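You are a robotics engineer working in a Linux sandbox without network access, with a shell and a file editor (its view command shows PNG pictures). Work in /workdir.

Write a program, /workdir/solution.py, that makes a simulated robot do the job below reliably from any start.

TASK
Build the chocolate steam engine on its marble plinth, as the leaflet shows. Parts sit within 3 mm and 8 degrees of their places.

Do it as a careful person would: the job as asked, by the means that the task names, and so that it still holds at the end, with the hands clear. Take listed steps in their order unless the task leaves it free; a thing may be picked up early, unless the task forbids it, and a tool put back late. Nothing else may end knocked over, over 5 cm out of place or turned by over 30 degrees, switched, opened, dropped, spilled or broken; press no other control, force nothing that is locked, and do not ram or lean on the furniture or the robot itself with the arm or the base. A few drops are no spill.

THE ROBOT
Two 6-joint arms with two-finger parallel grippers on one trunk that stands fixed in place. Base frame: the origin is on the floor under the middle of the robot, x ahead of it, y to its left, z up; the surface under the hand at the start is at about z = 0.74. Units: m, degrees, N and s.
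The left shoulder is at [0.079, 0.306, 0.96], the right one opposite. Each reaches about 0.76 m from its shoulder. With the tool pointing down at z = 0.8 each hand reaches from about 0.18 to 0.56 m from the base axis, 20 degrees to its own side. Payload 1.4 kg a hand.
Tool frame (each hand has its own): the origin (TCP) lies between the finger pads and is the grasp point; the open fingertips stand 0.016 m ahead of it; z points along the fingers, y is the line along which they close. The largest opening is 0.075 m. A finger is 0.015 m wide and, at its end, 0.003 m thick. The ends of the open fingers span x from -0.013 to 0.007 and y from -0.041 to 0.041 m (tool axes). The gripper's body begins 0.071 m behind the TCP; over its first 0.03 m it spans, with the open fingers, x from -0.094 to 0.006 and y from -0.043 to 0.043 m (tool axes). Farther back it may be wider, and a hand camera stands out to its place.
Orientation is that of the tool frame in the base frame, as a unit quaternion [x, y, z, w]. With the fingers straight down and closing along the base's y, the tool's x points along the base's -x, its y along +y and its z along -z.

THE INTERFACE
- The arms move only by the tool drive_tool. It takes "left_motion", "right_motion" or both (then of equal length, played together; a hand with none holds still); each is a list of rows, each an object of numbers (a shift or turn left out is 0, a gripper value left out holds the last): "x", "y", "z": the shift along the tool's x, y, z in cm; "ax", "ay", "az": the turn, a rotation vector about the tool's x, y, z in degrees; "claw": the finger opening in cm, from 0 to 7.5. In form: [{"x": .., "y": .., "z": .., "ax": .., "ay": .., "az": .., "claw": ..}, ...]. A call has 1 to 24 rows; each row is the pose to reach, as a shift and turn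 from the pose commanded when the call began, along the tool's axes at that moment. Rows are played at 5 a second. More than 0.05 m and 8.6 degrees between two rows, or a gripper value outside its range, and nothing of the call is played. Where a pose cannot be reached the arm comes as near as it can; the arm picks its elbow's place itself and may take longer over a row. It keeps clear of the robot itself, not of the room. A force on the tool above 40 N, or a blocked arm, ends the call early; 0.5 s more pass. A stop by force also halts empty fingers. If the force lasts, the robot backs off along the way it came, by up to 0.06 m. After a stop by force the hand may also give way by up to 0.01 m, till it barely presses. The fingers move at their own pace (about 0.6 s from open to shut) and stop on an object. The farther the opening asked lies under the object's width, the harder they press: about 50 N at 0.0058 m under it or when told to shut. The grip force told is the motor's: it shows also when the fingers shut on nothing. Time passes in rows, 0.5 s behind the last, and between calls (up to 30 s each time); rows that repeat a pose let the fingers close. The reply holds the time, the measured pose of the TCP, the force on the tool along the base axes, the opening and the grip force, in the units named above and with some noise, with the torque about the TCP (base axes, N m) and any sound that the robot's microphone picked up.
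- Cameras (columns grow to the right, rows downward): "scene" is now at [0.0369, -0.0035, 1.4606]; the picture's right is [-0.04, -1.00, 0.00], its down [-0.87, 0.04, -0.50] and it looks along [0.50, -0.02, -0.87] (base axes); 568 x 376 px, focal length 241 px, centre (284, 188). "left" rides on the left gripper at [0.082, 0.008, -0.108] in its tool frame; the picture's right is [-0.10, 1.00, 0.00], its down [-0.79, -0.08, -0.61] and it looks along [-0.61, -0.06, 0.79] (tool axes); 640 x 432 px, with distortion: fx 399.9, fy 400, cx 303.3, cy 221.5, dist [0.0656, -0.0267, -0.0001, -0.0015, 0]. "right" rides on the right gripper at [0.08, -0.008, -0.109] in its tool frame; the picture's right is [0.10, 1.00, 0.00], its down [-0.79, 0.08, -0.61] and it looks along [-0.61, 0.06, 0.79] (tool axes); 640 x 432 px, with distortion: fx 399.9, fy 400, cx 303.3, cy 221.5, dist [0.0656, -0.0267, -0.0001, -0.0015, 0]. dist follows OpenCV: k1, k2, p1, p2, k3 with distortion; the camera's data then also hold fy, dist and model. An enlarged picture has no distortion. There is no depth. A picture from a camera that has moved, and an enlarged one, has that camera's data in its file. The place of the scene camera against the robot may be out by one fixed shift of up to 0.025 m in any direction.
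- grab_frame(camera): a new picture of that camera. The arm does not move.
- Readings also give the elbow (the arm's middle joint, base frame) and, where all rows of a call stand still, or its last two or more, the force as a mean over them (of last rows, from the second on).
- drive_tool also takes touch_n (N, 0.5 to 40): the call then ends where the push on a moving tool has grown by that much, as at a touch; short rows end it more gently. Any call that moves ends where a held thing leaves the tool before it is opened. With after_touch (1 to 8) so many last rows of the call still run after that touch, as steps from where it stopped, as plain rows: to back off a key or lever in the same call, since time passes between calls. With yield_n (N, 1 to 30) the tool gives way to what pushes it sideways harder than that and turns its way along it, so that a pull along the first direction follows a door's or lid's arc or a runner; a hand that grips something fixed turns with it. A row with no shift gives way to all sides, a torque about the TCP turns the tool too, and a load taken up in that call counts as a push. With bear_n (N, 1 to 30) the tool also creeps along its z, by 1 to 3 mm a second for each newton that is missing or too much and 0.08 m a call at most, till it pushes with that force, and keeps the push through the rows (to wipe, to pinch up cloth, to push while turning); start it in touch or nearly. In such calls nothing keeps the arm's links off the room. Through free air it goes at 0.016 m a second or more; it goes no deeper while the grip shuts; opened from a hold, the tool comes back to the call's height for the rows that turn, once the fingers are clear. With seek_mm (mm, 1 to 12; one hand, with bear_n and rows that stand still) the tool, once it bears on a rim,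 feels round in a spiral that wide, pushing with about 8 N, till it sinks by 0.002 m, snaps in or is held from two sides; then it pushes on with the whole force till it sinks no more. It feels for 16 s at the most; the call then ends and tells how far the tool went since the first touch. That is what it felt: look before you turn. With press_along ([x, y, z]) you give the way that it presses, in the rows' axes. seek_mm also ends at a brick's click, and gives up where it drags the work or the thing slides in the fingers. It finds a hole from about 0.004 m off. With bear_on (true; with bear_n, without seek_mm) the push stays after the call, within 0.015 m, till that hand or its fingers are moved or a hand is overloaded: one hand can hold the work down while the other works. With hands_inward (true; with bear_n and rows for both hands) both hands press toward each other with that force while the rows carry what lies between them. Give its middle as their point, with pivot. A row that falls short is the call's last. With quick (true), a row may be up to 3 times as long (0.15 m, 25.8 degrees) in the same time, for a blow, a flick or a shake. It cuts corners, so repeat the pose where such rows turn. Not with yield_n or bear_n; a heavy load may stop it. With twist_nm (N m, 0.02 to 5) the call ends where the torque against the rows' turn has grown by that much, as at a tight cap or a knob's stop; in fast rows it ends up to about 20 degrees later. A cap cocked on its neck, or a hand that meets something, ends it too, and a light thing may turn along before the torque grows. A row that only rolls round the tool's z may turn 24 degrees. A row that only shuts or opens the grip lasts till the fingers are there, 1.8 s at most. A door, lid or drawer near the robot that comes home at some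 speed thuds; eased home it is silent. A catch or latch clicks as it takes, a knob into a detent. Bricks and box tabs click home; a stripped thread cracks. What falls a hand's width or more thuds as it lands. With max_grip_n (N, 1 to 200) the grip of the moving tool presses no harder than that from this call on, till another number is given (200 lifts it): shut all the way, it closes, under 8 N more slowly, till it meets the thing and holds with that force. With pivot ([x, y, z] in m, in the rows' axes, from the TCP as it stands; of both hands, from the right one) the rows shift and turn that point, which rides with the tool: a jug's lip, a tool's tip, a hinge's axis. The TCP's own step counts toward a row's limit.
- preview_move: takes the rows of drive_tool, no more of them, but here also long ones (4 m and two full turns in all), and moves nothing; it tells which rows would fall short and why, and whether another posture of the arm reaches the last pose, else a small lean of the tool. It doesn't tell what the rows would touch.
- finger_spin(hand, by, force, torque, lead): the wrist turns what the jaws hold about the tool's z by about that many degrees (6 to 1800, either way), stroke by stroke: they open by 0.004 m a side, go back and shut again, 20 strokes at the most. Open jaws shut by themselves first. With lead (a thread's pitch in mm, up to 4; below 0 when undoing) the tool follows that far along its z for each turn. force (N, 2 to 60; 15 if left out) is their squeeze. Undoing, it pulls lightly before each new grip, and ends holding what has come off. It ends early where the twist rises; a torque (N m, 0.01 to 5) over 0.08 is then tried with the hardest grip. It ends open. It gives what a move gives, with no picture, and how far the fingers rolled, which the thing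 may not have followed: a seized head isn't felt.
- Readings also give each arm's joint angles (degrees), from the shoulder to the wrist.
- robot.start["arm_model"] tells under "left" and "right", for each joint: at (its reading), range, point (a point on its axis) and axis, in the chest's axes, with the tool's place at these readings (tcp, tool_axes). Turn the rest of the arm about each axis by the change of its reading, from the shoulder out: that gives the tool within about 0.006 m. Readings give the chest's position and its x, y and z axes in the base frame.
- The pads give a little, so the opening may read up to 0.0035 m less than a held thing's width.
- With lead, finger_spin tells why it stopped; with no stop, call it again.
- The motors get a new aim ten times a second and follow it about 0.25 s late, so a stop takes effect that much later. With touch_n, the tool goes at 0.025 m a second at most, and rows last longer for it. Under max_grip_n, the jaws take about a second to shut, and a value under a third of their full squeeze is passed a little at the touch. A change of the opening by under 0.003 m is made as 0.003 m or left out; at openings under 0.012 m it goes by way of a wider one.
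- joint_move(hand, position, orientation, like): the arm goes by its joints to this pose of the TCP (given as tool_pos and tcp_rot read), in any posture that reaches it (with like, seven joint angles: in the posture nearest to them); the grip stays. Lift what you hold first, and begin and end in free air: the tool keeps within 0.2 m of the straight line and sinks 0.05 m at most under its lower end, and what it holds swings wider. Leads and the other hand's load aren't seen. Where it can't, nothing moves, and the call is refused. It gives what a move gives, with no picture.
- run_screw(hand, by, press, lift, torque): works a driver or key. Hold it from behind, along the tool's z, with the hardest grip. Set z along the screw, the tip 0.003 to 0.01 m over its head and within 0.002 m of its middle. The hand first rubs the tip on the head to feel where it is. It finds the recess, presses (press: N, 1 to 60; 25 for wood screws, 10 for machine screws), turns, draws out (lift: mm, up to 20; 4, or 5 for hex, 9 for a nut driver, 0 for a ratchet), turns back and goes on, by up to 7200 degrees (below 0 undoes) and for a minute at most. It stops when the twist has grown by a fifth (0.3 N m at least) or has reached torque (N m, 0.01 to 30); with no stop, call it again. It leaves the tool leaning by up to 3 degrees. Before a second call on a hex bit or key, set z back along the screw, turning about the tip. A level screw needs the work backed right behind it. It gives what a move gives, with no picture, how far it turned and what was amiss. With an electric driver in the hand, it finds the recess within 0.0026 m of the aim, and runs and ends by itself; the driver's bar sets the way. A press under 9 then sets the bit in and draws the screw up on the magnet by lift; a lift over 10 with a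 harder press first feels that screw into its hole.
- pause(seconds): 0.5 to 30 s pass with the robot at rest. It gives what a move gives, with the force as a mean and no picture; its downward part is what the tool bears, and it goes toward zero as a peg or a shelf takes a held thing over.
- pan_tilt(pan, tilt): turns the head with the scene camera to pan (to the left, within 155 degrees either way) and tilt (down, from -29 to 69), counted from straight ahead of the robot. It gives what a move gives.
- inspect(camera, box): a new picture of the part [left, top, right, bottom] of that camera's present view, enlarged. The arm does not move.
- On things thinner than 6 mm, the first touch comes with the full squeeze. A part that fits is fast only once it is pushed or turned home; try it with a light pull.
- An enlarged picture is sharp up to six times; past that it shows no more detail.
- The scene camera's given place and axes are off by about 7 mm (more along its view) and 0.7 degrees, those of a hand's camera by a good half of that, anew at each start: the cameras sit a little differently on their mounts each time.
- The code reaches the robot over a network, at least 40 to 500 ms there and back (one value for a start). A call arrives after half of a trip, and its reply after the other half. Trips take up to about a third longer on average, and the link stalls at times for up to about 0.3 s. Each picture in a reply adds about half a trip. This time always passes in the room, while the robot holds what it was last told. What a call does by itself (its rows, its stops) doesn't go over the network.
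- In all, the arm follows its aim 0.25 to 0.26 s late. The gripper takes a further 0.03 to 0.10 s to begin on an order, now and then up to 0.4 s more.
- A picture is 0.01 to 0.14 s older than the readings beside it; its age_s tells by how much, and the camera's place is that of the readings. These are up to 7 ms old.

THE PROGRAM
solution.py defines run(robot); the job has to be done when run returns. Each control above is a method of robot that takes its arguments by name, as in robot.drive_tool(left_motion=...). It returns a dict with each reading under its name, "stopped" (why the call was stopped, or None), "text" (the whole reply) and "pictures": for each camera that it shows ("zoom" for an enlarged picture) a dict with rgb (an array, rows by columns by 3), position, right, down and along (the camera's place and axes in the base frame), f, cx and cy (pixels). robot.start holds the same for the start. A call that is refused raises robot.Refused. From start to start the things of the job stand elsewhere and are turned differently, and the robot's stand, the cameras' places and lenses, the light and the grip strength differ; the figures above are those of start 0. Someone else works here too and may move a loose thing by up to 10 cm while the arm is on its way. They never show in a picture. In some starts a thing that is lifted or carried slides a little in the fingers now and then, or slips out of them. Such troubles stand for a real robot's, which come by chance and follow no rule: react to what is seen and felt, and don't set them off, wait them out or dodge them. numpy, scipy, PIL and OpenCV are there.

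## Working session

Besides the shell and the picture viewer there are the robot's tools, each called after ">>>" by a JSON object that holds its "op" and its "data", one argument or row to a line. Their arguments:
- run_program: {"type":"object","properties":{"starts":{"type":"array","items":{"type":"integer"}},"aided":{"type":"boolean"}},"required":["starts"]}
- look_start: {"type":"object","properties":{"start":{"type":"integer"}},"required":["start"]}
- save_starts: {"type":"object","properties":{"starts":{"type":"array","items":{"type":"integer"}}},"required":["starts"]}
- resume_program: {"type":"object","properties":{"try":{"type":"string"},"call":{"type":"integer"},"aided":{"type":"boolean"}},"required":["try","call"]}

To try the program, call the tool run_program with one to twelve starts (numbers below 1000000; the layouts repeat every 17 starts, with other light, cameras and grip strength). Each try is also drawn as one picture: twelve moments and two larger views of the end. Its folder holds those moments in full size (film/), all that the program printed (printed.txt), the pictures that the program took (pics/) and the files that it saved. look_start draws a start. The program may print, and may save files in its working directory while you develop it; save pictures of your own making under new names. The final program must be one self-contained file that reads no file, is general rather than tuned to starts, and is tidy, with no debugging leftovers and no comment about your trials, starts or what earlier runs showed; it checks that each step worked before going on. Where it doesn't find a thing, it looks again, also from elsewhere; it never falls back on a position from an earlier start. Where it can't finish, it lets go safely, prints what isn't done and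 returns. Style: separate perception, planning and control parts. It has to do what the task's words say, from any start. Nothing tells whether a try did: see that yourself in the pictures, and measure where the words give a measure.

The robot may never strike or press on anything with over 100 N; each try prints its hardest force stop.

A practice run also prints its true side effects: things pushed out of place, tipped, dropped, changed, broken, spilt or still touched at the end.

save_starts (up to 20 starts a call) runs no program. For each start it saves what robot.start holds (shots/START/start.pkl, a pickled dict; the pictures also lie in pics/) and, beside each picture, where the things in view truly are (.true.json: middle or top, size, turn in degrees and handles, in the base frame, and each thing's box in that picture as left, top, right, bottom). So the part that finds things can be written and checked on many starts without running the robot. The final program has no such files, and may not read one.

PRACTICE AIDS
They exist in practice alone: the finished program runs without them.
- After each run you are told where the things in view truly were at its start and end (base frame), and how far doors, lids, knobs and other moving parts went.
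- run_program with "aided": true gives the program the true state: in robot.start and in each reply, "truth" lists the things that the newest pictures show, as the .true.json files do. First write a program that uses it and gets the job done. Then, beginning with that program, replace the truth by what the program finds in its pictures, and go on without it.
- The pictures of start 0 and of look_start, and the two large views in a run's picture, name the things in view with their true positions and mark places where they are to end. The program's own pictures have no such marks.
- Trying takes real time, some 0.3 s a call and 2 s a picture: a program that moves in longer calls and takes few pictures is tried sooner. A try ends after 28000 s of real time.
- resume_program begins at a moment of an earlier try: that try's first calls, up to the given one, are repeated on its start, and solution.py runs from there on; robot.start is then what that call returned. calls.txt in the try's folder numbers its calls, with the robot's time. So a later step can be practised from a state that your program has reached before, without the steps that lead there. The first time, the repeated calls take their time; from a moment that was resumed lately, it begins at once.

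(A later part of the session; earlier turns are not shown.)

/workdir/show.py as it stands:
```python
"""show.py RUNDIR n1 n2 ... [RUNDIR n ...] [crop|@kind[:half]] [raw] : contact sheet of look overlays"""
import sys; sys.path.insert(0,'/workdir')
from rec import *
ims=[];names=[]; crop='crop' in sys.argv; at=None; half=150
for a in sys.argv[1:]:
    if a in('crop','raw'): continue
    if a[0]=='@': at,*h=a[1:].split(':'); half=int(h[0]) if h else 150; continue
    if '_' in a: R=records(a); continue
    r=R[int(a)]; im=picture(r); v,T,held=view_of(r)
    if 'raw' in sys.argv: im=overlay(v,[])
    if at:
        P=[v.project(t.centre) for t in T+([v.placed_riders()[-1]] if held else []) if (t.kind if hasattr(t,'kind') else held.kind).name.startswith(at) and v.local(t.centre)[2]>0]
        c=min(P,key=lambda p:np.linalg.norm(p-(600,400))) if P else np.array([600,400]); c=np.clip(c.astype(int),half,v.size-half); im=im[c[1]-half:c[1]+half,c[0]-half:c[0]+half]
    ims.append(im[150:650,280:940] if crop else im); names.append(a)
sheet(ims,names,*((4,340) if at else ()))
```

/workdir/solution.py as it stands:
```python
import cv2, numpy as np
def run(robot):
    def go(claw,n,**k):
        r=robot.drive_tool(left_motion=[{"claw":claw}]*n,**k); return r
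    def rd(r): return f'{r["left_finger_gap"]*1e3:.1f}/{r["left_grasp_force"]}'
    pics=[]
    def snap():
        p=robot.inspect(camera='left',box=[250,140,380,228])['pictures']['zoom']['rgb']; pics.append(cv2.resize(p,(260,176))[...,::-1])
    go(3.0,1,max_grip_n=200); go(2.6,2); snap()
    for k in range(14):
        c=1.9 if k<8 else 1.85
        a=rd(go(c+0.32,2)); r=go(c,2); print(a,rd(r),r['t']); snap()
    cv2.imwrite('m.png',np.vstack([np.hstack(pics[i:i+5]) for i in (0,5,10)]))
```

View /workdir/runs/036_start25/m.png

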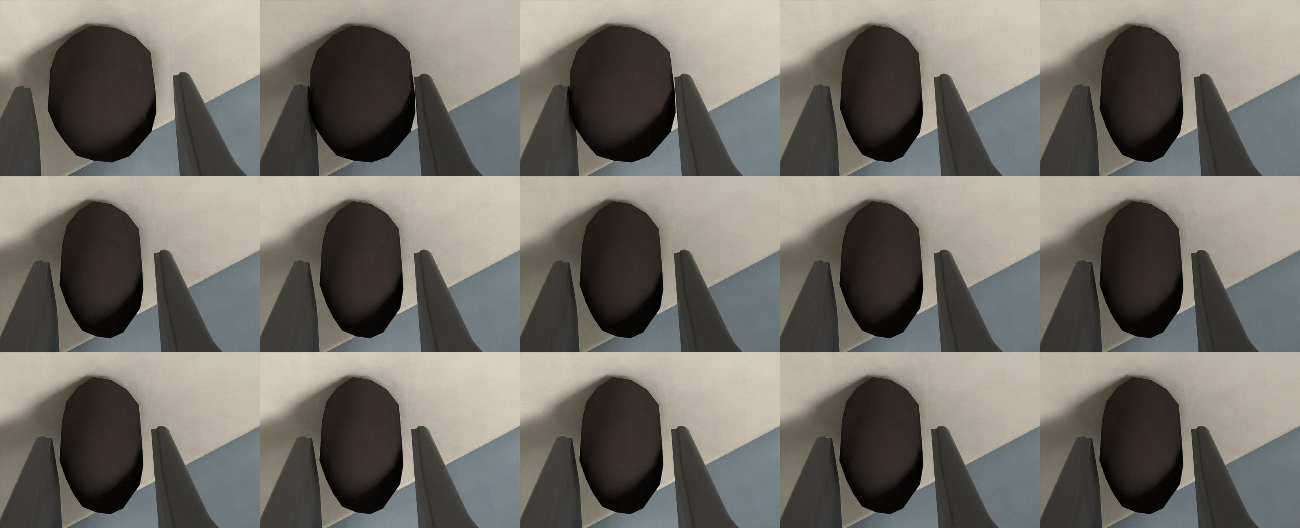

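```bash
cd /workdir && cat > tmp/probe.py <<'E'
import cv2, numpy as np
class P:
    def __init__(s,robot,side='left'): s.robot=robot; s.side=side; s.pics=[]
    def go(s,claw,n=2,row={},**k):
        s.r=s.robot.drive_tool(**{s.side+'_motion':[dict(row,claw=claw/10)]*n},**k); return s.rd()
    def rd(s): return f'{s.r[s.side+"_finger_gap"]*1e3:.1f}/{s.r[s.side+"_grasp_force"]}'
    def pause(s,t): s.r=s.robot.pause(seconds=t); return s.rd()
    def width(s):
        p=s.robot.inspect(camera=s.side,box=[250,140,380,228])['pictures']['zoom']['rgb']; p=cv2.resize(p,(260,176)); s.pics.append(p[...,::-1])
        d=(p[45:65].astype(int).sum(2)<200); return f'w{d.sum(1).mean():.0f}'
    def turn(s,a):
        n=int(abs(a)/8)+1; s.robot.drive_tool(**{s.side+'_motion':[{'az':a*(k+1)/n} for k in range(n)]})
    def save(s):
        q=s.pics[:20]; q+= [0*q[0]]*(-len(q)%5); cv2.imwrite('m.png',np.vstack([np.hstack(q[i:i+5]) for i in range(0,len(q),5)]))
E
cat tmp/probe.py > solution.py; cat >> solution.py <<'E'
def run(robot):
    p=P(robot); print(p.go(30,1,max_grip_n=200),p.width())
    for k in range(6):
        print('open',p.go(23.3+k*0.3),p.width(),' close',p.go(18.3,1),p.width(),p.pause(3),p.width())
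    p.go(30); p.turn(-90); print(p.width())
    for k in range(6):
        print('open',p.go(21.5+k*0.1),p.width(),' close',p.go(18.3,1),p.width(),p.pause(3),p.width())
    p.save()
E
```

```text
(no output)
```

>>> {"op": "resume_program", "data": {
  "try": "030_start25",
  "call": 845
}}

```text
start 25: the program ran to its end; ended at 1227 s after 77 calls; force stops 0; side effects: loco coal1 broken; picture: runs/037_start25/film.png
truly, at the start (base frame, m): marble track plinth middle [0.376, 0.22, 0.774], turned -4.0 degrees; chocolate wheelset middle [0.63, 0.294, 0.757], turned -79.0 degrees; chocolate wheelset middle [0.616, 0.449, 0.763], turned -149.0 degrees; chocolate wheelset middle [0.41, 0.507, 0.757], turned -132.0 degrees; chocolate footplate middle [0.595, 0.638, 0.754], turned 74.0 degrees; chocolate boiler middle [0.712, 0.552, 0.774], turned 70.0 degrees; chocolate funnel middle [0.327, 0.071, 0.758], turned -144.0 degrees; steam dome middle [0.511, 0.044, 0.757], turned -34.0 degrees; sand dome middle [0.661, 0.271, 0.748], turned -131.0 degrees; chocolate lamp middle [0.651, -0.051, 0.756], turned 62.0 degrees; chocolate cab middle [0.578, 0.206, 0.768], turned -74.0 degrees; cab roof middle [0.463, 0.373, 0.749], turned 0.0 degrees; coal bunker middle [0.519, -0.308, 0.752], turned 135.0 degrees; coal truffle middle [0.485, -0.028, 0.758], turned 25.0 degrees; coal truffle middle [0.514, 0.092, 0.758], turned -179.0 degrees; parts board middle [0.599, 0.492, 0.745], turned -87.0 degrees
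truly, at the end (base frame, m): marble track plinth middle [0.376, 0.22, 0.774], turned -4.0 degrees; chocolate wheelset middle [0.319, 0.224, 0.782], turned 176.0 degrees; chocolate wheelset middle [0.368, 0.22, 0.782], turned 175.0 degrees; chocolate wheelset middle [0.431, 0.215, 0.782], turned 175.0 degrees; chocolate footplate middle [0.373, 0.221, 0.81], turned -5.0 degrees; chocolate boiler middle [0.343, 0.223, 0.838], turned -5.0 degrees; chocolate funnel middle [0.311, 0.227, 0.876], turned -119.0 degrees; steam dome middle [0.34, 0.223, 0.869], turned -128.0 degrees; sand dome middle [0.369, 0.22, 0.866], turned -78.0 degrees; chocolate lamp middle [0.284, 0.228, 0.82], turned 15.0 degrees; chocolate cab middle [0.415, 0.217, 0.838], turned -5.0 degrees; cab roof middle [0.463, 0.373, 0.749], turned 0.0 degrees; coal bunker middle [0.455, 0.214, 0.822], turned -5.0 degrees; coal truffle middle [0.485, -0.028, 0.758], turned 25.0 degrees; coal truffle middle [0.515, 0.093, 0.758], turned 173.0 degrees; parts board middle [0.592, -0.026, 0.743], turned -92.0 degrees
31.0/0.2 w89
open 23.0/0.0 w94  close 18.6/2.6 w91 18.6/2.2 w91
open 23.7/0.0 w95  close 17.6/6.2 w88 17.6/7.6 w88
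open 23.7/0.1 w95  close 17.4/7.6 w88 17.4/7.8 w88
open 24.5/0.1 w94  close 17.6/7.3 w89 17.6/7.1 w89
open 24.6/0.1 w94  close 17.6/7.8 w89 17.6/7.5 w88
open 24.6/0.1 w94  close 17.6/7.5 w88 17.6/7.4 w88
w101
open 21.6/0.0 w100  close 17.4/7.5 w94 17.4/6.7 w89
open 21.4/0.0 w100  close 18.7/0.1 w78 18.7/0.1 w79
open 21.8/0.1 w78  close 18.7/0.1 w77 18.7/0.2 w76
open 21.8/0.0 w76  close 18.7/0.1 w78 18.7/0.0 w77
open 21.8/0.2 w75  close 18.7/0.1 w78 18.7/0.1 w77
open 21.8/0.0 w75  close 18.7/0.1 w75 18.7/0.1 w75
```

```bash
cd /workdir && cat tmp/probe.py > solution.py; cat >> solution.py <<'E'
def run(robot):
    p=P(robot); print(p.go(30,1,max_grip_n=200),p.width())
    for start,force in ((22,1),(25,1)):
        out=f'{start} {force}:'
        for k in range(25):
            a=p.go(start,3); b=p.go(0,2,max_grip_n=force); out+=f' {a[:4]}>{p.pause(0.5)}'
            if p.r['left_finger_gap']<0.0168: break
        print(out); p.go(30); print(p.width()); p.turn(-90)
E
```

```text
(no output)
```

>>> {"op": "resume_program", "data": {
  "try": "030_start25",
  "call": 845
}}

```text
start 25: the program ran to its end; ended at 1197 s after 41 calls; force stops 0; side effects: loco coal1 broken; picture: runs/038_start25/film.png
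truly, at the start (base frame, m): marble track plinth middle [0.376, 0.22, 0.774], turned -4.0 degrees; chocolate wheelset middle [0.63, 0.294, 0.757], turned -79.0 degrees; chocolate wheelset middle [0.616, 0.449, 0.763], turned -149.0 degrees; chocolate wheelset middle [0.41, 0.507, 0.757], turned -132.0 degrees; chocolate footplate middle [0.595, 0.638, 0.754], turned 74.0 degrees; chocolate boiler middle [0.712, 0.552, 0.774], turned 70.0 degrees; chocolate funnel middle [0.327, 0.071, 0.758], turned -144.0 degrees; steam dome middle [0.511, 0.044, 0.757], turned -34.0 degrees; sand dome middle [0.661, 0.271, 0.748], turned -131.0 degrees; chocolate lamp middle [0.651, -0.051, 0.756], turned 62.0 degrees; chocolate cab middle [0.578, 0.206, 0.768], turned -74.0 degrees; cab roof middle [0.463, 0.373, 0.749], turned 0.0 degrees; coal bunker middle [0.519, -0.308, 0.752], turned 135.0 degrees; coal truffle middle [0.485, -0.028, 0.758], turned 25.0 degrees; coal truffle middle [0.514, 0.092, 0.758], turned -179.0 degrees; parts board middle [0.599, 0.492, 0.745], turned -87.0 degrees
truly, at the end (base frame, m): marble track plinth middle [0.376, 0.22, 0.774], turned -4.0 degrees; chocolate wheelset middle [0.319, 0.224, 0.782], turned 176.0 degrees; chocolate wheelset middle [0.368, 0.22, 0.782], turned 175.0 degrees; chocolate wheelset middle [0.431, 0.215, 0.782], turned 175.0 degrees; chocolate footplate middle [0.373, 0.221, 0.81], turned -5.0 degrees; chocolate boiler middle [0.343, 0.223, 0.838], turned -5.0 degrees; chocolate funnel middle [0.311, 0.227, 0.876], turned -119.0 degrees; steam dome middle [0.34, 0.223, 0.869], turned -128.0 degrees; sand dome middle [0.369, 0.22, 0.866], turned -78.0 degrees; chocolate lamp middle [0.284, 0.228, 0.82], turned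 15.0 degrees; chocolate cab middle [0.415, 0.217, 0.838], turned -5.0 degrees; cab roof middle [0.463, 0.373, 0.749], turned 0.0 degrees; coal bunker middle [0.455, 0.214, 0.822], turned -5.0 degrees; coal truffle middle [0.485, -0.028, 0.758], turned 25.0 degrees; coal truffle middle [0.515, 0.092, 0.758], turned 177.0 degrees; parts board middle [0.592, -0.026, 0.743], turned -92.0 degrees
31.0/0.2 w89
22 1: 22.1>18.6/2.5 21.6>18.2/3.8 22.2>18.7/1.6 21.8>18.2/3.5 22.2>18.7/2.2 21.8>18.4/3.5 22.4>18.9/1.8 21.8>18.4/2.7 22.4>17.0/4.0 21.9>15.8/5.1
w83
25 1: 23.8>15.8/3.7
w99
```

```bash
cd /workdir && cp tmp/solution_dbg_030.py solution.py; awk -F'[][]' '$2+0>=1040 && $2+0<=1352' runs/030_start24/log.txt | grep -v -E "travel|line miss|settle" | cut -c1-140 | grep -E "verdict|SEATED|PLAN|CLOSE|LOWERED|INSPECT|TROUBLE|truf|ident" | head -70; cat S.sh
```

```text
[1047] CLOSE gap 18.2 F 3.2 moved [0.2 0.9 0.3]
[1051] PLAN truffle in hand -> l cost 8.2/0 w19 seat12 (565,29,857) 28v yaw178 0s
[1083] LOWERED True [1.2 1.1 0.4] 0.2
[1089] verdict truffle 0.6086143145119353 (0.85, 44) [0.4 0.8 0.] 0
[1093] look196 d=2.4mm 0.1deg sup 0.86 truf:0.29/76 
[1093] verdict truffle 0.3931002573877761 (0.66, 64) [-0.1 1.1 -0.] 0
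[1093] SEATED True truffle [-0.1 1.1 -0.] 0.0
[1093] STRAIGHTEN truffle [0.3 -2.6 0.] 2.6
[1098] STRAIGHTENED truffle [0.3 -0.8 -0.] 0.9
[1098] PLAN roof (750,297,752) 3^ yaw167 -> l cost 11.4/2 w54 table (584,353,760) 55v yaw-150 from (743,298,767) 53v yaw165 3s
[1102] identified roof [1.5 5.2 -2.4] 4.9 views 1
[1102] PLAN roof (752,301,750) 1^ yaw164 -> l cost 12.3/3 w54 table (401,162,757) 54v yaw150 from (742,304,767) 55v yaw163 4s
[1120] CLOSE gap 52.8 F 12.7 moved [-0.2 0.5 0.9]
[1124] PLAN roof in hand -> l cost 7.5/0 w54 table (402,162,758) 53v yaw150 1s
[1147] identified roof [2. -2.4 1.1] 1.1 views 2
[1147] PLAN roof (412,155,741) 0^ yaw149 -> l cost 2.1/1 w48 seat13 (526,37,885) 30v yaw103 from (409,150,765) 30v yaw-121 0s
[1151] identified roof [0. -1.7 3.2] 0.9 views 1
[1163] CLOSE gap 46.9 F 11.7 moved [-0. -0.7 0.1]
[1167] PLAN roof in hand -> l cost 0.8/0 w48 seat13 (525,37,886) 30v yaw103 0s
[1185] LOWERED False [1.1 -2.6 7.] 2.0
[1198] look217 d=0.4mm 0.1deg sup 0.83 truf:0.55/73 held 0.99/288 [0. -0. 0.1 0. -0.2 0.]
[1198] LOWERED True [0.4 0.7 1.4] 0.3
[1204] SEATED True roof [0.3 -0.9 0.3] 0.3
[1204] INSPECT
[1208] verdict lamp 0.0 (0.0, 0) False False
[1208] verdict funnel 0.9449262763544625 (0.83, 153) [-0.1 -1.2 0.1] 0
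[1208] verdict truffle 0.0 (0.0, 0) False False
[1208] verdict truffle 0.0 (0.0, 0) False False
[1213] verdict lamp 0.68 (0.96, 34) [0.2 0.1 0.] 0
[1213] verdict truffle 0.0 (0.84, 12) False False
[1213] verdict truffle 0.0 (0.0, 0) False False
[1217] verdict lamp 0.0 (0.0, 0) False False
[1217] verdict truffle 0.5 (0.8, 25) [0.6 0.8 -0.] 0
[1217] verdict truffle 0.0 (0.0, 0) False False
[1220] verdict lamp 0.0 (0.0, 0) False False
[1224] SEATED True lamp [0.5 0.3 0.] 0.2
[1227] verdict truffle 0.0 (0.9, 6) False False
[1232] look225 d=1.0mm 0.2deg sup 0.90 truf:0.55/69 
[1232] verdict truffle -0.5 (0.66, 65) [1.5 1.2 -0.9] 7
[1237] verdict truffle 0.45591231865341214 (0.66, 44) [0.5 0.4 -0.] 0
[1242] verdict truffle 0.0 (0.6, 42) False False
[1242] SEATED False truffle [0.6 0.3 -0.] 0.1
[1242] TROUBLE the truffle doesn't sit in its place
[1253] INSPECT
[1257] verdict lamp 0.0 (0.0, 0) False False
[1257] verdict funnel 0.9608718537449211 (0.84, 151) [-0.4 -1. 0.] 1
[1257] verdict truffle 0.0 (0.0, 0) False False
[1261] verdict funnel 0.9021698119488917 (0.82, 84) [-0.1 -0.9 0.1] 0
[1261] verdict truffle 0.0 (0.92, 21) False False
[1265] verdict lamp 0.0 (0.0, 0) False False
[1265] verdict truffle 0.0 (0.0, 0) False False
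[1268] verdict truffle 0.0 (0.0, 0) False False
[1272] verdict truffle 0.7176530402176432 (0.72, 50) [-0.1 0.6 -0.] 0
[1277] verdict truffle 0.0 (0.73, 8) False False
[1282] look235 d=2.0mm 0.3deg sup 0.90 truf:0.44/31 
[1282] verdict truffle 0.6907215166260929 (0.79, 53) [0. 0.4 -0.] 0
[1282] SEATED True truffle [0. 0.4 -0.] 0.0
[1282] PLAN truffle (565,54,823) 1^ yaw58 -> l cost 13.0/8 w20 seat11 (564,60,853) 30v yaw-92 from (565,60,850) 29v yaw-92 7s
[1288] look236 d=0.5mm 0.2deg sup 0.90 truf:0.51/86 
[1294] look237 d=1.1mm 0.3deg sup 0.89 truf:0.41/59 
[1299] identified truffle [-3.7 2.4 3.9] 3.6 views 3
[1299] PLAN truffle (561,56,827) 4^ yaw59 -> None 4s
[1299] TROUBLE there is no way to take the truffle to its place
[1309] INSPECT
[1314] verdict lamp 0.0 (0.0, 0) False False
[1314] verdict truffle 0.7 (0.79, 33) [0.6 0.3 -0.] 0
[1319] verdict lamp 0.0 (0.0, 0) False False
[1319] verdict truffle 0.0 (0.0, 0) False False
[1323] verdict sand dome 0.78 (0.95, 39) [-0.4 -0.9 0.1] 0
[1323] verdict truffle 0.0 (0.0, 0) False False
#!/bin/bash
# S.sh OUT RUN n n ... : contact sheet
o=$1; shift; cd /workdir; rm -f tmp/a.png tmp/$o.png
python3 -c "import sys; sys.argv=['x']+'$*'.split(); exec(open('show.py').read())" && [ $o != a ] && mv tmp/a.png tmp/$o.png
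```

```bash
cd /workdir && awk -F'[][]' '$2+0>=640 && $2+0<=965' runs/030_start31/log.txt | grep -v -E "travel|settle" | cut -c1-130 | grep -E "verdict|SEATED|PLAN|CLOSE|LOWERED|INSPECT|TROUBLE|held|ident|NARROW|PRESS|line miss.*F=.*[3-9]\." | head -60
```

```text
[ 640] CLOSE gap 17.0 F 10.5 moved [-0.8 0.3 -0.9]
[ 644] look118 d=1.2mm 0.2deg sup 0.92  held 0.96/89 [-1.3 0. -0.6 -0.3 3.1 0.3]
[ 644] PLAN sand dome in hand -> l cost 4.5/0 w18 seat10 (481,161,876) 48v yaw-179 0s
[ 648] look119 d=1.6mm 0.1deg sup 0.92  held 0.96/91 [-0.1 0. -0. -0. 0.8 0.]
[ 652] look120 d=0.1mm 0.1deg sup 0.94  held 0.93/92 [-0.1 0.1 0.1 0.1 0.1 -0.1]
[ 657] look121 d=0.6mm 0.2deg sup 0.91  held 0.93/77 [-0. -0.1 -0. -0.1 0.6 0.1]
[ 657] LOWERED True [-0.6 0.1 -0.2] 0.5
[ 663] SEATED True sand dome [-0.6 -0.1 0.] 0.5
[ 663] PLAN truffle (301,-46,738) 2^ yaw-0 -> l cost 2.9/1 w20 seat11 (501,72,854) 15v yaw44 from (302,-45,763) 13v yaw-165 2s
[ 667] identified truffle [0.4 1.4 0.2] 3.1 views 1
[ 678] CLOSE gap 18.5 F 3.1 moved [0.4 -0.5 -0.5]
[ 682] look126 d=0.7mm 0.1deg sup 0.88  held 0.96/87 [-0.3 -0.2 1. -0.1 0.4 -0.]
[ 682] PLAN truffle in hand -> l cost 1.6/0 w20 seat12 (477,73,852) 14v yaw44 0s
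[ 687] look127 d=1.5mm 0.3deg sup 0.87  held 0.84/87 [-0. -0. 0. -0. 0. -0.]
[ 687] NARROW [-0. -2. 0.] 33 12
[ 694] look128 d=0.4mm 0.1deg sup 0.87  held 0.83/87 [0. 0. -0. -0.1 0.1 -0.]
[ 705] look129 d=0.3mm 0.0deg sup 0.88  held 0.66/88 [0. 0.1 -0.1 0.2 -0.1 0.1]
[ 710] look130 d=0.3mm 0.1deg sup 0.87  held 0.67/91 [1.3 0.3 -2.4 2.8 5.6 0.7]
[ 710] LOWERED True [-1.7 2.1 4.1] 6.3
[ 716] verdict truffle 0.0 (0.53, 91) False False
[ 721] SEATED True truffle [-1.3 0.1 -0.] 0.1
[ 721] PLAN truffle (425,-172,745) 4^ yaw-0 -> l cost 8.0/2 w20 seat11 (495,70,852) 45v yaw-151 from (420,-167,771) 41v yaw135 3s
[ 725] identified truffle [1.4 -0.5 -0.8] 2.0 views 1
[ 737] CLOSE gap 17.0 F 4.8 moved [0.9 -0.4 -0.4]
[ 741] look136 d=1.4mm 0.1deg sup 0.96  held 0.98/118 [1. -0. 1.5 0.3 -5. -0.3]
[ 741] PLAN truffle in hand -> l cost 3.1/0 w18 seat11 (495,69,854) 39v yaw-151 0s
[ 745] look137 d=1.6mm 0.3deg sup 0.91  held 1.00/118 [0.2 -0.1 0.3 0.1 -1. -0.1]
[ 745] NARROW [-0. -2. 0.] 21 12
[ 750] look138 d=0.4mm 0.1deg sup 0.90  held 0.99/119 [-0. -0. -0. 0. 0. -0.]
[ 756] look139 d=0.3mm 0.1deg sup 0.87  held 0.89/104 [-0.1 -0.1 -0.1 -0.7 0.7 0.6]
[ 761] look140 d=0.2mm 0.1deg sup 0.88  held 0.81/63 [-0.5 0.1 -0.1 0.1 0. -0.1]
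[ 761] LOWERED True [-0.4 0.7 1.6] 0.2
[ 767] verdict truffle -0.5 (0.83, 71) [0.8 3.8 1.2] 12
[ 771] verdict truffle 0.0 (0.56, 67) False False
[ 775] verdict truffle -0.5 (0.87, 83) [1.7 1.7 2.7] 11
[ 775] SEATED False truffle [1.7 1.7 2.7] 11.2
[ 775] TROUBLE the truffle doesn't sit in its place
[ 785] INSPECT
[ 789] verdict lamp 0.0 (0.0, 0) False False
[ 789] verdict truffle 0.0 (0.51, 27) False False
[ 794] verdict lamp 0.0 (0.99, 23) False False
[ 794] verdict truffle 0.0 (0.86, 12) False False
[ 799] verdict lamp 0.0 (0.0, 0) False False
[ 799] verdict truffle 0.0 (0.6, 6) False False
[ 802] verdict lamp 0.0 (0.0, 0) False False
[ 806] SEATED True lamp [-0. 0.3 0.] 0.2
[ 809] verdict truffle 0.0 (0.0, 0) False False
[ 814] verdict truffle 0.7420529590815631 (0.75, 62) [-1.4 -0.6 -0.] 0
[ 818] verdict truffle 0.3828614938301102 (0.63, 52) [-1.1 -0.5 -0.] 0
[ 818] SEATED True truffle [-1.1 -0.5 -0.] 0.2
[ 841] CLOSE gap 18.5 F 2.7 moved [0. -0.7 -0.1]
[ 848] verdict truffle 0.0 (0.58, 84) False False
[ 853] verdict truffle 0.8003598030160267 (0.78, 60) [-0.9 0.4 0.] 0
[ 857] verdict truffle 0.595687956300009 (0.74, 38) [-0.4 0.5 0.] 0
[ 857] SEATED True truffle [-0.4 0.5 0.] 0.1
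[ 857] PLAN truffle (497,72,829) 31^ yaw78 -> r cost 14.5/3 w20 seat11 (492,72,852) 60v yaw-165 from (502,68,854) 35v yaw-149 6s
[ 871] identified truffle [4.3 -1.6 -6.] 17.8 views 3
[ 871] PLAN truffle (499,72,825) 47^ yaw76 -> None 6s
[ 871] TROUBLE there is no way to take the truffle to its place
[ 881] INSPECT
```

```bash
cd /workdir && ./S.sh b 030_start31 @truffle:70 139 140 141 142 143 156 157 158 2>&1 | tail -3; sed -n 1,40p show.py
```

```text
"""show.py RUNDIR n1 n2 ... [RUNDIR n ...] [crop|@kind[:half]] [raw] : contact sheet of look overlays"""
import sys; sys.path.insert(0,'/workdir')
from rec import *
ims=[];names=[]; crop='crop' in sys.argv; at=None; half=150
for a in sys.argv[1:]:
    if a in('crop','raw'): continue
    if a[0]=='@': at,*h=a[1:].split(':'); half=int(h[0]) if h else 150; continue
    if '_' in a: R=records(a); continue
    r=R[int(a)]; im=picture(r); v,T,held=view_of(r)
    if 'raw' in sys.argv: im=overlay(v,[])
    if at:
        P=[v.project(t.centre) for t in T+([v.placed_riders()[-1]] if held else []) if (t.kind if hasattr(t,'kind') else held.kind).name.startswith(at) and v.local(t.centre)[2]>0]
        c=min(P,key=lambda p:np.linalg.norm(p-(600,400))) if P else np.array([600,400]); c=np.clip(c.astype(int),half,v.size-half); im=im[c[1]-half:c[1]+half,c[0]-half:c[0]+half]
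    ims.append(im[150:650,280:940] if crop else im); names.append(a)
sheet(ims,names,*((4,340) if at else ()))
```

View /workdir/tmp/b.png

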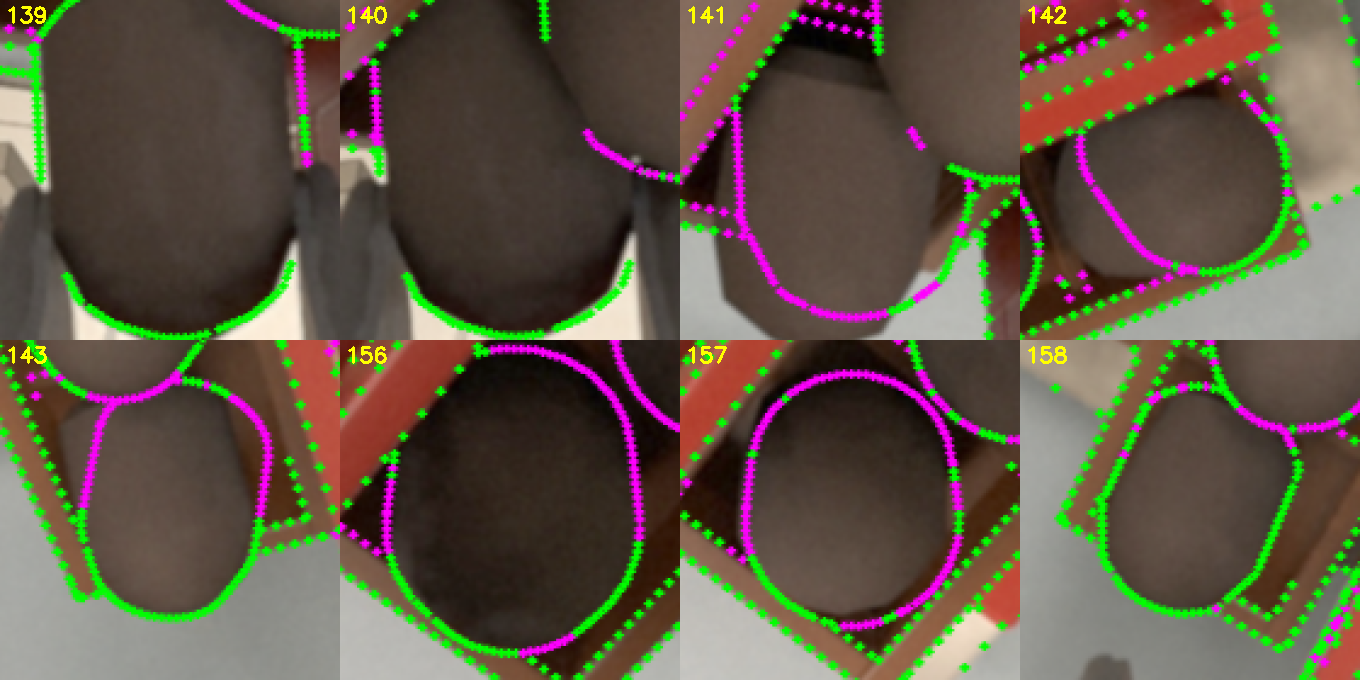

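```bash
cd /workdir && sed -n '755,768p' runs/030_start31/calls.txt; awk -F'[][]' '$2+0>=741 && $2+0<=768' runs/030_start31/log.txt | cut -c1-130; ls runs/030_start31/state07*; ls exp; cat exp/res*.py 2>/dev/null | head -60
```

```text
755 995.5 s inspect
756 995.7 s inspect
757 998.1 s drive_tool
758 999.8 s drive_tool
759 1000.9 s pause
760 1001.0 s inspect
761 1001.1 s inspect
762 1003.1 s drive_tool
763 1004.7 s drive_tool
764 1006.9 s drive_tool
765 1008.0 s pause
766 1008.1 s inspect
767 1008.3 s inspect
768 1014.7 s drive_tool
[ 741] look136 d=1.4mm 0.1deg sup 0.96  held 0.98/118 [1. -0. 1.5 0.3 -5. -0.3]
[ 741] PLAN truffle in hand -> l cost 3.1/0 w18 seat11 (495,69,854) 39v yaw-151 0s
[ 742] travel l q=[-35 40 68 55 33 -59] miss [-0.4 1. -1.8] 0.4
[ 745] look137 d=1.6mm 0.3deg sup 0.91  held 1.00/118 [0.2 -0.1 0.3 0.1 -1. -0.1]
[ 745] NARROW [-0. -2. 0.] 21 12
[ 746] line miss [0.7 -1.1 0.1] 0.5 F=[1. 0. 1.]
[ 747] settle True n=1 to [0.2 0.1 1.5] 0.2
[ 750] look138 d=0.4mm 0.1deg sup 0.90  held 0.99/119 [-0. -0. -0. 0. 0. -0.]
[ 751] line miss [0.2 -0.4 -0.1] 0.2 F=[0. 0. 0.]
[ 752] line miss [0.8 -0.4 0.1] 0.4 F=[-1. 1. -0.]
[ 753] settle True n=1 to [0.1 -0.1 0.3] 0.3
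[ 756] look139 d=0.3mm 0.1deg sup 0.87  held 0.89/104 [-0.1 -0.1 -0.1 -0.7 0.7 0.6]
[ 757] line miss [-0.1 -0.1 -1.2] 0.2 F=[1. -0. 0.]
[ 758] line miss [-0.3 -0.2 -1.3] 0.1 F=[-2. -0. 0.]
[ 761] look140 d=0.2mm 0.1deg sup 0.88  held 0.81/63 [-0.5 0.1 -0.1 0.1 0. -0.1]
[ 761] LOWERED True [-0.4 0.7 1.6] 0.2
[ 764] line miss [-0.4 0.2 -0.9] 0.3 F=[0. 0. -0.]
[ 767] look141 d=0.8mm 0.2deg sup 0.86  
[ 767] verdict truffle -0.5 (0.83, 71) [0.8 3.8 1.2] 12
[ 768] travel l q=[-34 42 60 69 7 67] miss [0.1 -1.1 1.5] 0.5
runs/030_start31/state0721.pkl
runs/030_start31/state0741.pkl
runs/030_start31/state0785.pkl
common.py
creep.py
dbg.py
dragtest.py
e1.py
e2.py
e3.py
e4.py
e5.py
e6.py
e7.py
few.py
```

```bash
cd /workdir && ls && wc -l src/*.py && cat src/70_control.py
```

```text
L.sh
S.sh
adjust.py
brief.sh
build.py
colfit.py
dev.py
dimfit.py
dims.json
dry.sh
ed.py
exp
finger.json
grid.py
lib.py
models0.py
mont.py
old
pics
rec.py
runs
shots
show.py
sim.py
solution.py
src
start0
tmp
    89 src/10_geometry.py
    68 src/20_kinematics.py
   164 src/30_solids.py
   288 src/40_catalogue.py
   189 src/50_pictures.py
   188 src/52_fitting.py
   221 src/54_finding.py
   342 src/56_scene.py
   377 src/60_grasping.py
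    99 src/62_paths.py
    72 src/64_sliding.py
   269 src/70_control.py
   593 src/80_task.py
  2959 total


# ======================================================================================
# Control: the head and the arms
# ======================================================================================

GUARD_N = 15


class Trouble(Exception):
    """A step has not worked out; the job goes on from a fresh look."""


class SceneChanged(Trouble):
    """Something doesn't lie where it is believed to."""


class Rig:
    """The robot, with its latest readings."""

    def __init__(self, robot):
        self.robot, self.readings = robot, dict(robot.start)

    def call(self, control, **arguments):
        try:
            reply = getattr(self.robot, control)(**arguments)
        except self.robot.Refused as refusal:
            raise Trouble(f"{control} was refused: {refusal}") from refusal
        self.readings.update(reply)
        return reply

    def picture(self, camera, box):
        return self.call("inspect", camera=camera, box=[float(edge) for edge in box])["pictures"]["zoom"]

    def frame_size(self, camera):
        return np.array(self.robot.start["pictures"][camera]["rgb"].shape[1::-1])

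    def enlarged(self, camera, pixel, zoom):
        """A picture of the part of the camera's view round that pixel."""
        size = self.frame_size(camera)
        corner = np.clip(pixel - size / zoom / 2, 0, size - size / zoom)
        return self.picture(camera, [*corner, *(corner + size / zoom)])


class Head:
    """Takes in the whole table with the scene camera."""
    ZOOM, AIMS = 3, ((0, 56), (15, 48), (-15, 48), (0, 64))

    def __init__(self, rig):
        self.rig, self.camera, self.aims = rig, None, itertools.cycle(self.AIMS)

    def look_elsewhere(self):
        self.camera = None

    def view(self):
        if self.camera is None:
            pan, tilt = next(self.aims)
            self.rig.call("pan_tilt", pan=pan, tilt=tilt)
        self.rig.call("pause", seconds=0.5)
        whole = self.rig.call("grab_frame", camera="scene")["pictures"]["scene"]
        if self.camera is None:
            self.camera = Body(camera_pose(whole["position"], whole["right"], whole["along"]), None,
                               spread_of(15 * MM, 0.7 * DEG))
        corners = apply(inv(self.camera.pose), [(x, y, TABLE_Z) for x in (0.2, 0.95) for y in (-0.66, 0.76)])
        pixels = corners[:, :2] / corners[:, 2:] * whole["f"] + (whole["cx"], whole["cy"])
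        size = self.rig.frame_size("scene")
        low, high, tile = np.maximum(pixels.min(0), 0), np.minimum(pixels.max(0), size), size / self.ZOOM
        centres = [np.linspace(a + t / 2, b - t / 2, int(np.ceil((b - a) / t))) for a, b, t in zip(low, high, tile)]
        tiles = [self.rig.enlarged("scene", np.array(centre), self.ZOOM) for centre in itertools.product(*centres)]
        rgb, f, centre = stitch(whole, tiles, self.ZOOM)
        return View(rgb, f, centre, self.camera, table_tint(rgb))


class Arm:
    """Moves one arm to true poses, and takes pictures with its camera. held is a part given in the tool frame."""
    ZOOM = 2
    JOINT_LAG = np.array([0.13, 0.35, 0.18, 0.15, 0.19, 0.18]) * DEG
    JOINT_STIFFNESS = np.array([80, 80, 80, 14, 13, 13])
    MOST_BIAS = np.repeat([12 * MM, 3 * DEG], 3)

    def __init__(self, rig, scene, side):
        self.rig, self.scene, self.side, self.model = rig, scene, side, ArmModel(side)
        self.held, self.held_width, self.load, self.tint = None, 0.0, 0.0, None
        self.command, self.bias, self.bias_doubt = self.reading, np.zeros(6), 0.5

    def _read(self, name):
        return self.rig.readings[f"{self.side}_{name}"]

    @property
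    def reading(self):
        return pose(Rotation.from_quat(self._read("tcp_rot")).as_matrix(), self._read("tool_pos"))

    @property
    def q(self):
        return inverse(self.side, self.reading)[0]

    @property
    def tool(self):
        return self.model.tool(self.q)

    @property
    def gap(self):
        return self._read("finger_gap")

    @property
    def point(self):
        """The point of the tool that matters most."""
        return self.held.centre if self.held else PAD

    def _joints(self, poses):
        return np.array([self.model.nearest_joints(T, self.point) for T in poses])

    def _play(self, commands, opening=None, **options):
        """Play rows to these poses. The robot counts them from its last command, so that is kept track of."""
        pairs = list(zip([self.command, *commands], commands))
        counts = [int(np.max(np.divide(pose_gap(a, b), (48 * MM, 8 * DEG)))) + 1 for a, b in pairs]
        commands = np.vstack([blend(a, b, np.arange(1, n + 1) / n) for (a, b), n in zip(pairs, counts)])
        claw = {} if opening is None else {"claw": 100 * float(opening)}
        for part in np.array_split(commands, -(-len(commands) // 24)):
            steps = pose_step(inv(self.command) @ part) * np.repeat([100, 1 / DEG], 3)
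            rows = [dict(zip(("x", "y", "z", "ax", "ay", "az"), step.tolist()), **claw) for step in steps]
            reply = self.rig.call("drive_tool", **{f"{self.side}_motion": rows}, **options)
            stop = reply["stopped"] or ("as far as the arm can" in reply["text"] and "out of reach")
            self.command, self.bias_doubt = (self.reading, 0.8) if stop else (part[-1], self.bias_doubt)
            if self.held and self.gap < self.held_width - 5 * MM:
                kind, self.held, self.load = self.held.kind, None, 0.0
                raise Trouble(f"the {kind.name} has slipped out of the fingers")
            if stop:
                raise Trouble(f"the {self.side} arm was stopped: {stop}")

    def _sag(self, q):
        """How far the joints give way, at these readings, to each newton that pulls the held part down."""
        nudged = forward(self.side, q[:, None] + 1e-4 * np.eye(7, 6, -1))
        heights = apply(nudged, [self.point])[..., 0, 2]
        return (heights[:, 1:] - heights[:, :1]) / 1e-4 / self.JOINT_STIFFNESS

    def _drive(self, q, opening=None, free=True, **options):
        """Go through rows of joint readings, leading each joint by what friction and load hold it back.

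        What is missed at the end of a move in free air is put down, in part, to the last command or the load.
        """
        leads = [np.zeros(6)]
        for step in np.diff([self.q, *q], axis=0):
            leads.append(np.clip(leads[-1] + step, -self.JOINT_LAG, self.JOINT_LAG))
        led = forward(self.side, q + leads[1:] + self.load * self._sag(q))
        led = inverse(self.side, pose(rot(self.bias[3:]) @ led[:, :3, :3], led[:, :3, 3] + self.bias[:3]))[0]
        self._play(forward(self.side, within_limits(led, 0.3 * DEG)), opening, **options)
        wanted = forward(self.side, q[-1])
        if pose_gap(self.reading, wanted)[0] > 4 * MM:
            self.rig.call("pause", seconds=1)
        if free:
            got = self.reading
            self.bias += self.bias_doubt * np.r_[wanted[:3, 3] - got[:3, 3], rotvec(wanted[:3, :3] @ got[:3, :3].T)]
            self.bias = np.clip(self.bias, -self.MOST_BIAS, self.MOST_BIAS)
            self.bias_doubt = max(self.bias_doubt / (1 + self.bias_doubt), 0.25)

    def _follow(self, q, stride, opening=None, **options):
        """Go through these joint readings by at most stride a row, easing in and out."""
        poses = forward(self.side, q)
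        distance, angle = pose_gap(poses[:-1], poses[1:])
        turn = np.maximum(angle, 1.3 * np.abs(np.diff(q[:, :3], axis=0)).max(1))
        progress = np.r_[0, np.cumsum(np.maximum(distance / stride, turn / (7 * DEG)) + 1e-9)]
        rows = int(np.ceil(progress[-1])) + 2
        weights = np.minimum(np.minimum(np.arange(rows) + 1, rows - np.arange(rows)), 2)
        marks = progress[-1] * np.cumsum(weights) / weights.sum()
        along = np.stack([np.interp(marks, progress, joint) for joint in q.T], 1)
        for part in np.array_split(along, -(-rows // 23)):
            self._drive(np.vstack([part, part[-1]]), opening, **options)

    def balls(self, opening):
        balls = hand_balls(opening)
        if self.held:
            carried = part_balls(self.held.shape)
            balls = np.vstack([balls, np.column_stack([apply(self.held.pose, carried[:, :3]), carried[:, 3]])])
        return balls

    def travel(self, goal, opening=None, margin=18 * MM):
        """Go to the joint readings goal on a way that is clear of everything."""
        goal = within_limits(goal, 1.5 * DEG)
        way = free_way(self.model, self.q, goal, self.balls(max(self.gap, opening or 0)), self.scene.obstacles, margin)
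        if way is None:
            raise Trouble(f"there is no free way for the {self.side} arm")
        self._follow(way, (30 if self.held else 40) * MM, opening)

    def line(self, goal, stride=10 * MM, **options):
        """Go straight to a true pose."""
        self._follow(np.vstack([self.q, self._joints(blend(self.tool, goal, np.arange(1, 9) / 8))]), stride, **options)

    def miss(self, goal, point=PAD):
        """How far a point given in the tool frame is from where the goal has it, and the turn that is left."""
        return apply(goal, point) - apply(self.tool, point), pose_gap(self.tool, goal)[1]

    def settle(self, goal, across, up, point=PAD, turn=0.8 * DEG, tries=3):
        """Make up for the joints' friction and sag, till the tool is that near to a true pose; tells whether it is."""
        for attempt in range(tries + 1):
            offset, angle = self.miss(goal, point)
            if np.linalg.norm(offset[:2]) < across and abs(offset[2]) < up and angle < turn:
                return True
            if attempt >= 2 and np.linalg.norm(offset) > 7.5 * MM:
                raise Trouble(f"the {self.side} arm doesn't get where it should")
            if attempt < tries:
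                self._drive(self._joints(blend(self.tool, goal, [0.5, 1]))[[0, 1, 1, 1]])
        return False

    def creep(self, goal, point):
        """Go straight down to a true pose, in steps too short to press hard on anything; tells whether it got there."""
        count = int(pose_gap(self.tool, goal)[0] / (4 * MM)) + 1
        for step in blend(self.tool, goal, np.arange(1, count + 1) / count):
            self.line(step, 5 * MM, free=False, touch_n=GUARD_N)
            if self.miss(step, point)[0][2] < -6 * MM:
                return False
        return True

    def haul(self, goal):
        """Drag what the fingers hold or bear on toward a true pose, and make up for how far it lags."""
        bias = self.bias.copy()
        for _ in range(2):
            self.line(goal, 5 * MM)
        self.bias = bias

    def bear(self, load):
        """Stay in place, pulling the held part straight up with that many newtons; below 0 that presses it down."""
        self.load = load
        self._drive(np.array([self.q] * 4), free=False)

    def press(self, force):
        """Press the held part straight down with about that force, and ease off by what the joints have given."""
        before, weight = self.reading, self.load
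        self.bear(-force)
        self.load = weight
        self._play(np.array([moved(self.reading, np.clip((before - self.reading)[2, 3], 0, 2 * MM) * Z)] * 3))

    def hold(self, part):
        """Take note of the part between the shut fingers, and take up its weight."""
        self.held, self.held_width, self.load = part, self.gap, part.kind.weight_n

    def rest(self):
        """Stop pushing, even against the joints' friction, which the fingers shake off as they move."""
        self.load = 0.0
        self._play(np.array([self.reading] * 2))

    def open(self, opening):
        self.held, self.bias_doubt = None, 0.6
        self.rest()
        self._play(np.array([self.command] * 4), min(opening, WIDEST))

    def close(self, force):
        self.rest()
        self._play(np.array([self.command] * 2), 0, max_grip_n=force)
        self.rig.call("pause", seconds=0.5)
        self.bias_doubt = 0.7

    def view(self, focus=None, bare=False):
        """What the hand camera sees, in finer detail round the focus; bare leaves the hand itself in the picture."""
        self.rig.call("pause", seconds=0.5)
        whole = self.rig.picture(self.side, [0, 0, *self.rig.frame_size(self.side)])
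        camera = self.model.camera(self.q)
        local = apply(inv(camera.pose), self.tool[:3, 3] if focus is None else focus)
        pixel = local[:2] / max(local[2], 0.05) * whole["f"] + (whole["cx"], whole["cy"])
        rgb, f, centre = stitch(whole, [self.rig.enlarged(self.side, pixel, self.ZOOM)], self.ZOOM)
        if bare:
            tints = [table_tint(rgb)] + [self.tint] * (self.tint is not None)
            self.tint = max(tints, key=lambda tint: tint[1] - tint[0])
            return View(rgb, f, centre, Body(self.model.mount), self.tint)
        to_camera = inv(self.model.mount)
        riders = [Body(to_camera, shape) for shape in finger_shapes(self.gap)]
        if self.held:
            riders.append(Body(to_camera @ self.held.pose, self.held.shape))
        return View(rgb, f, centre, camera, self.tint, riders)
```

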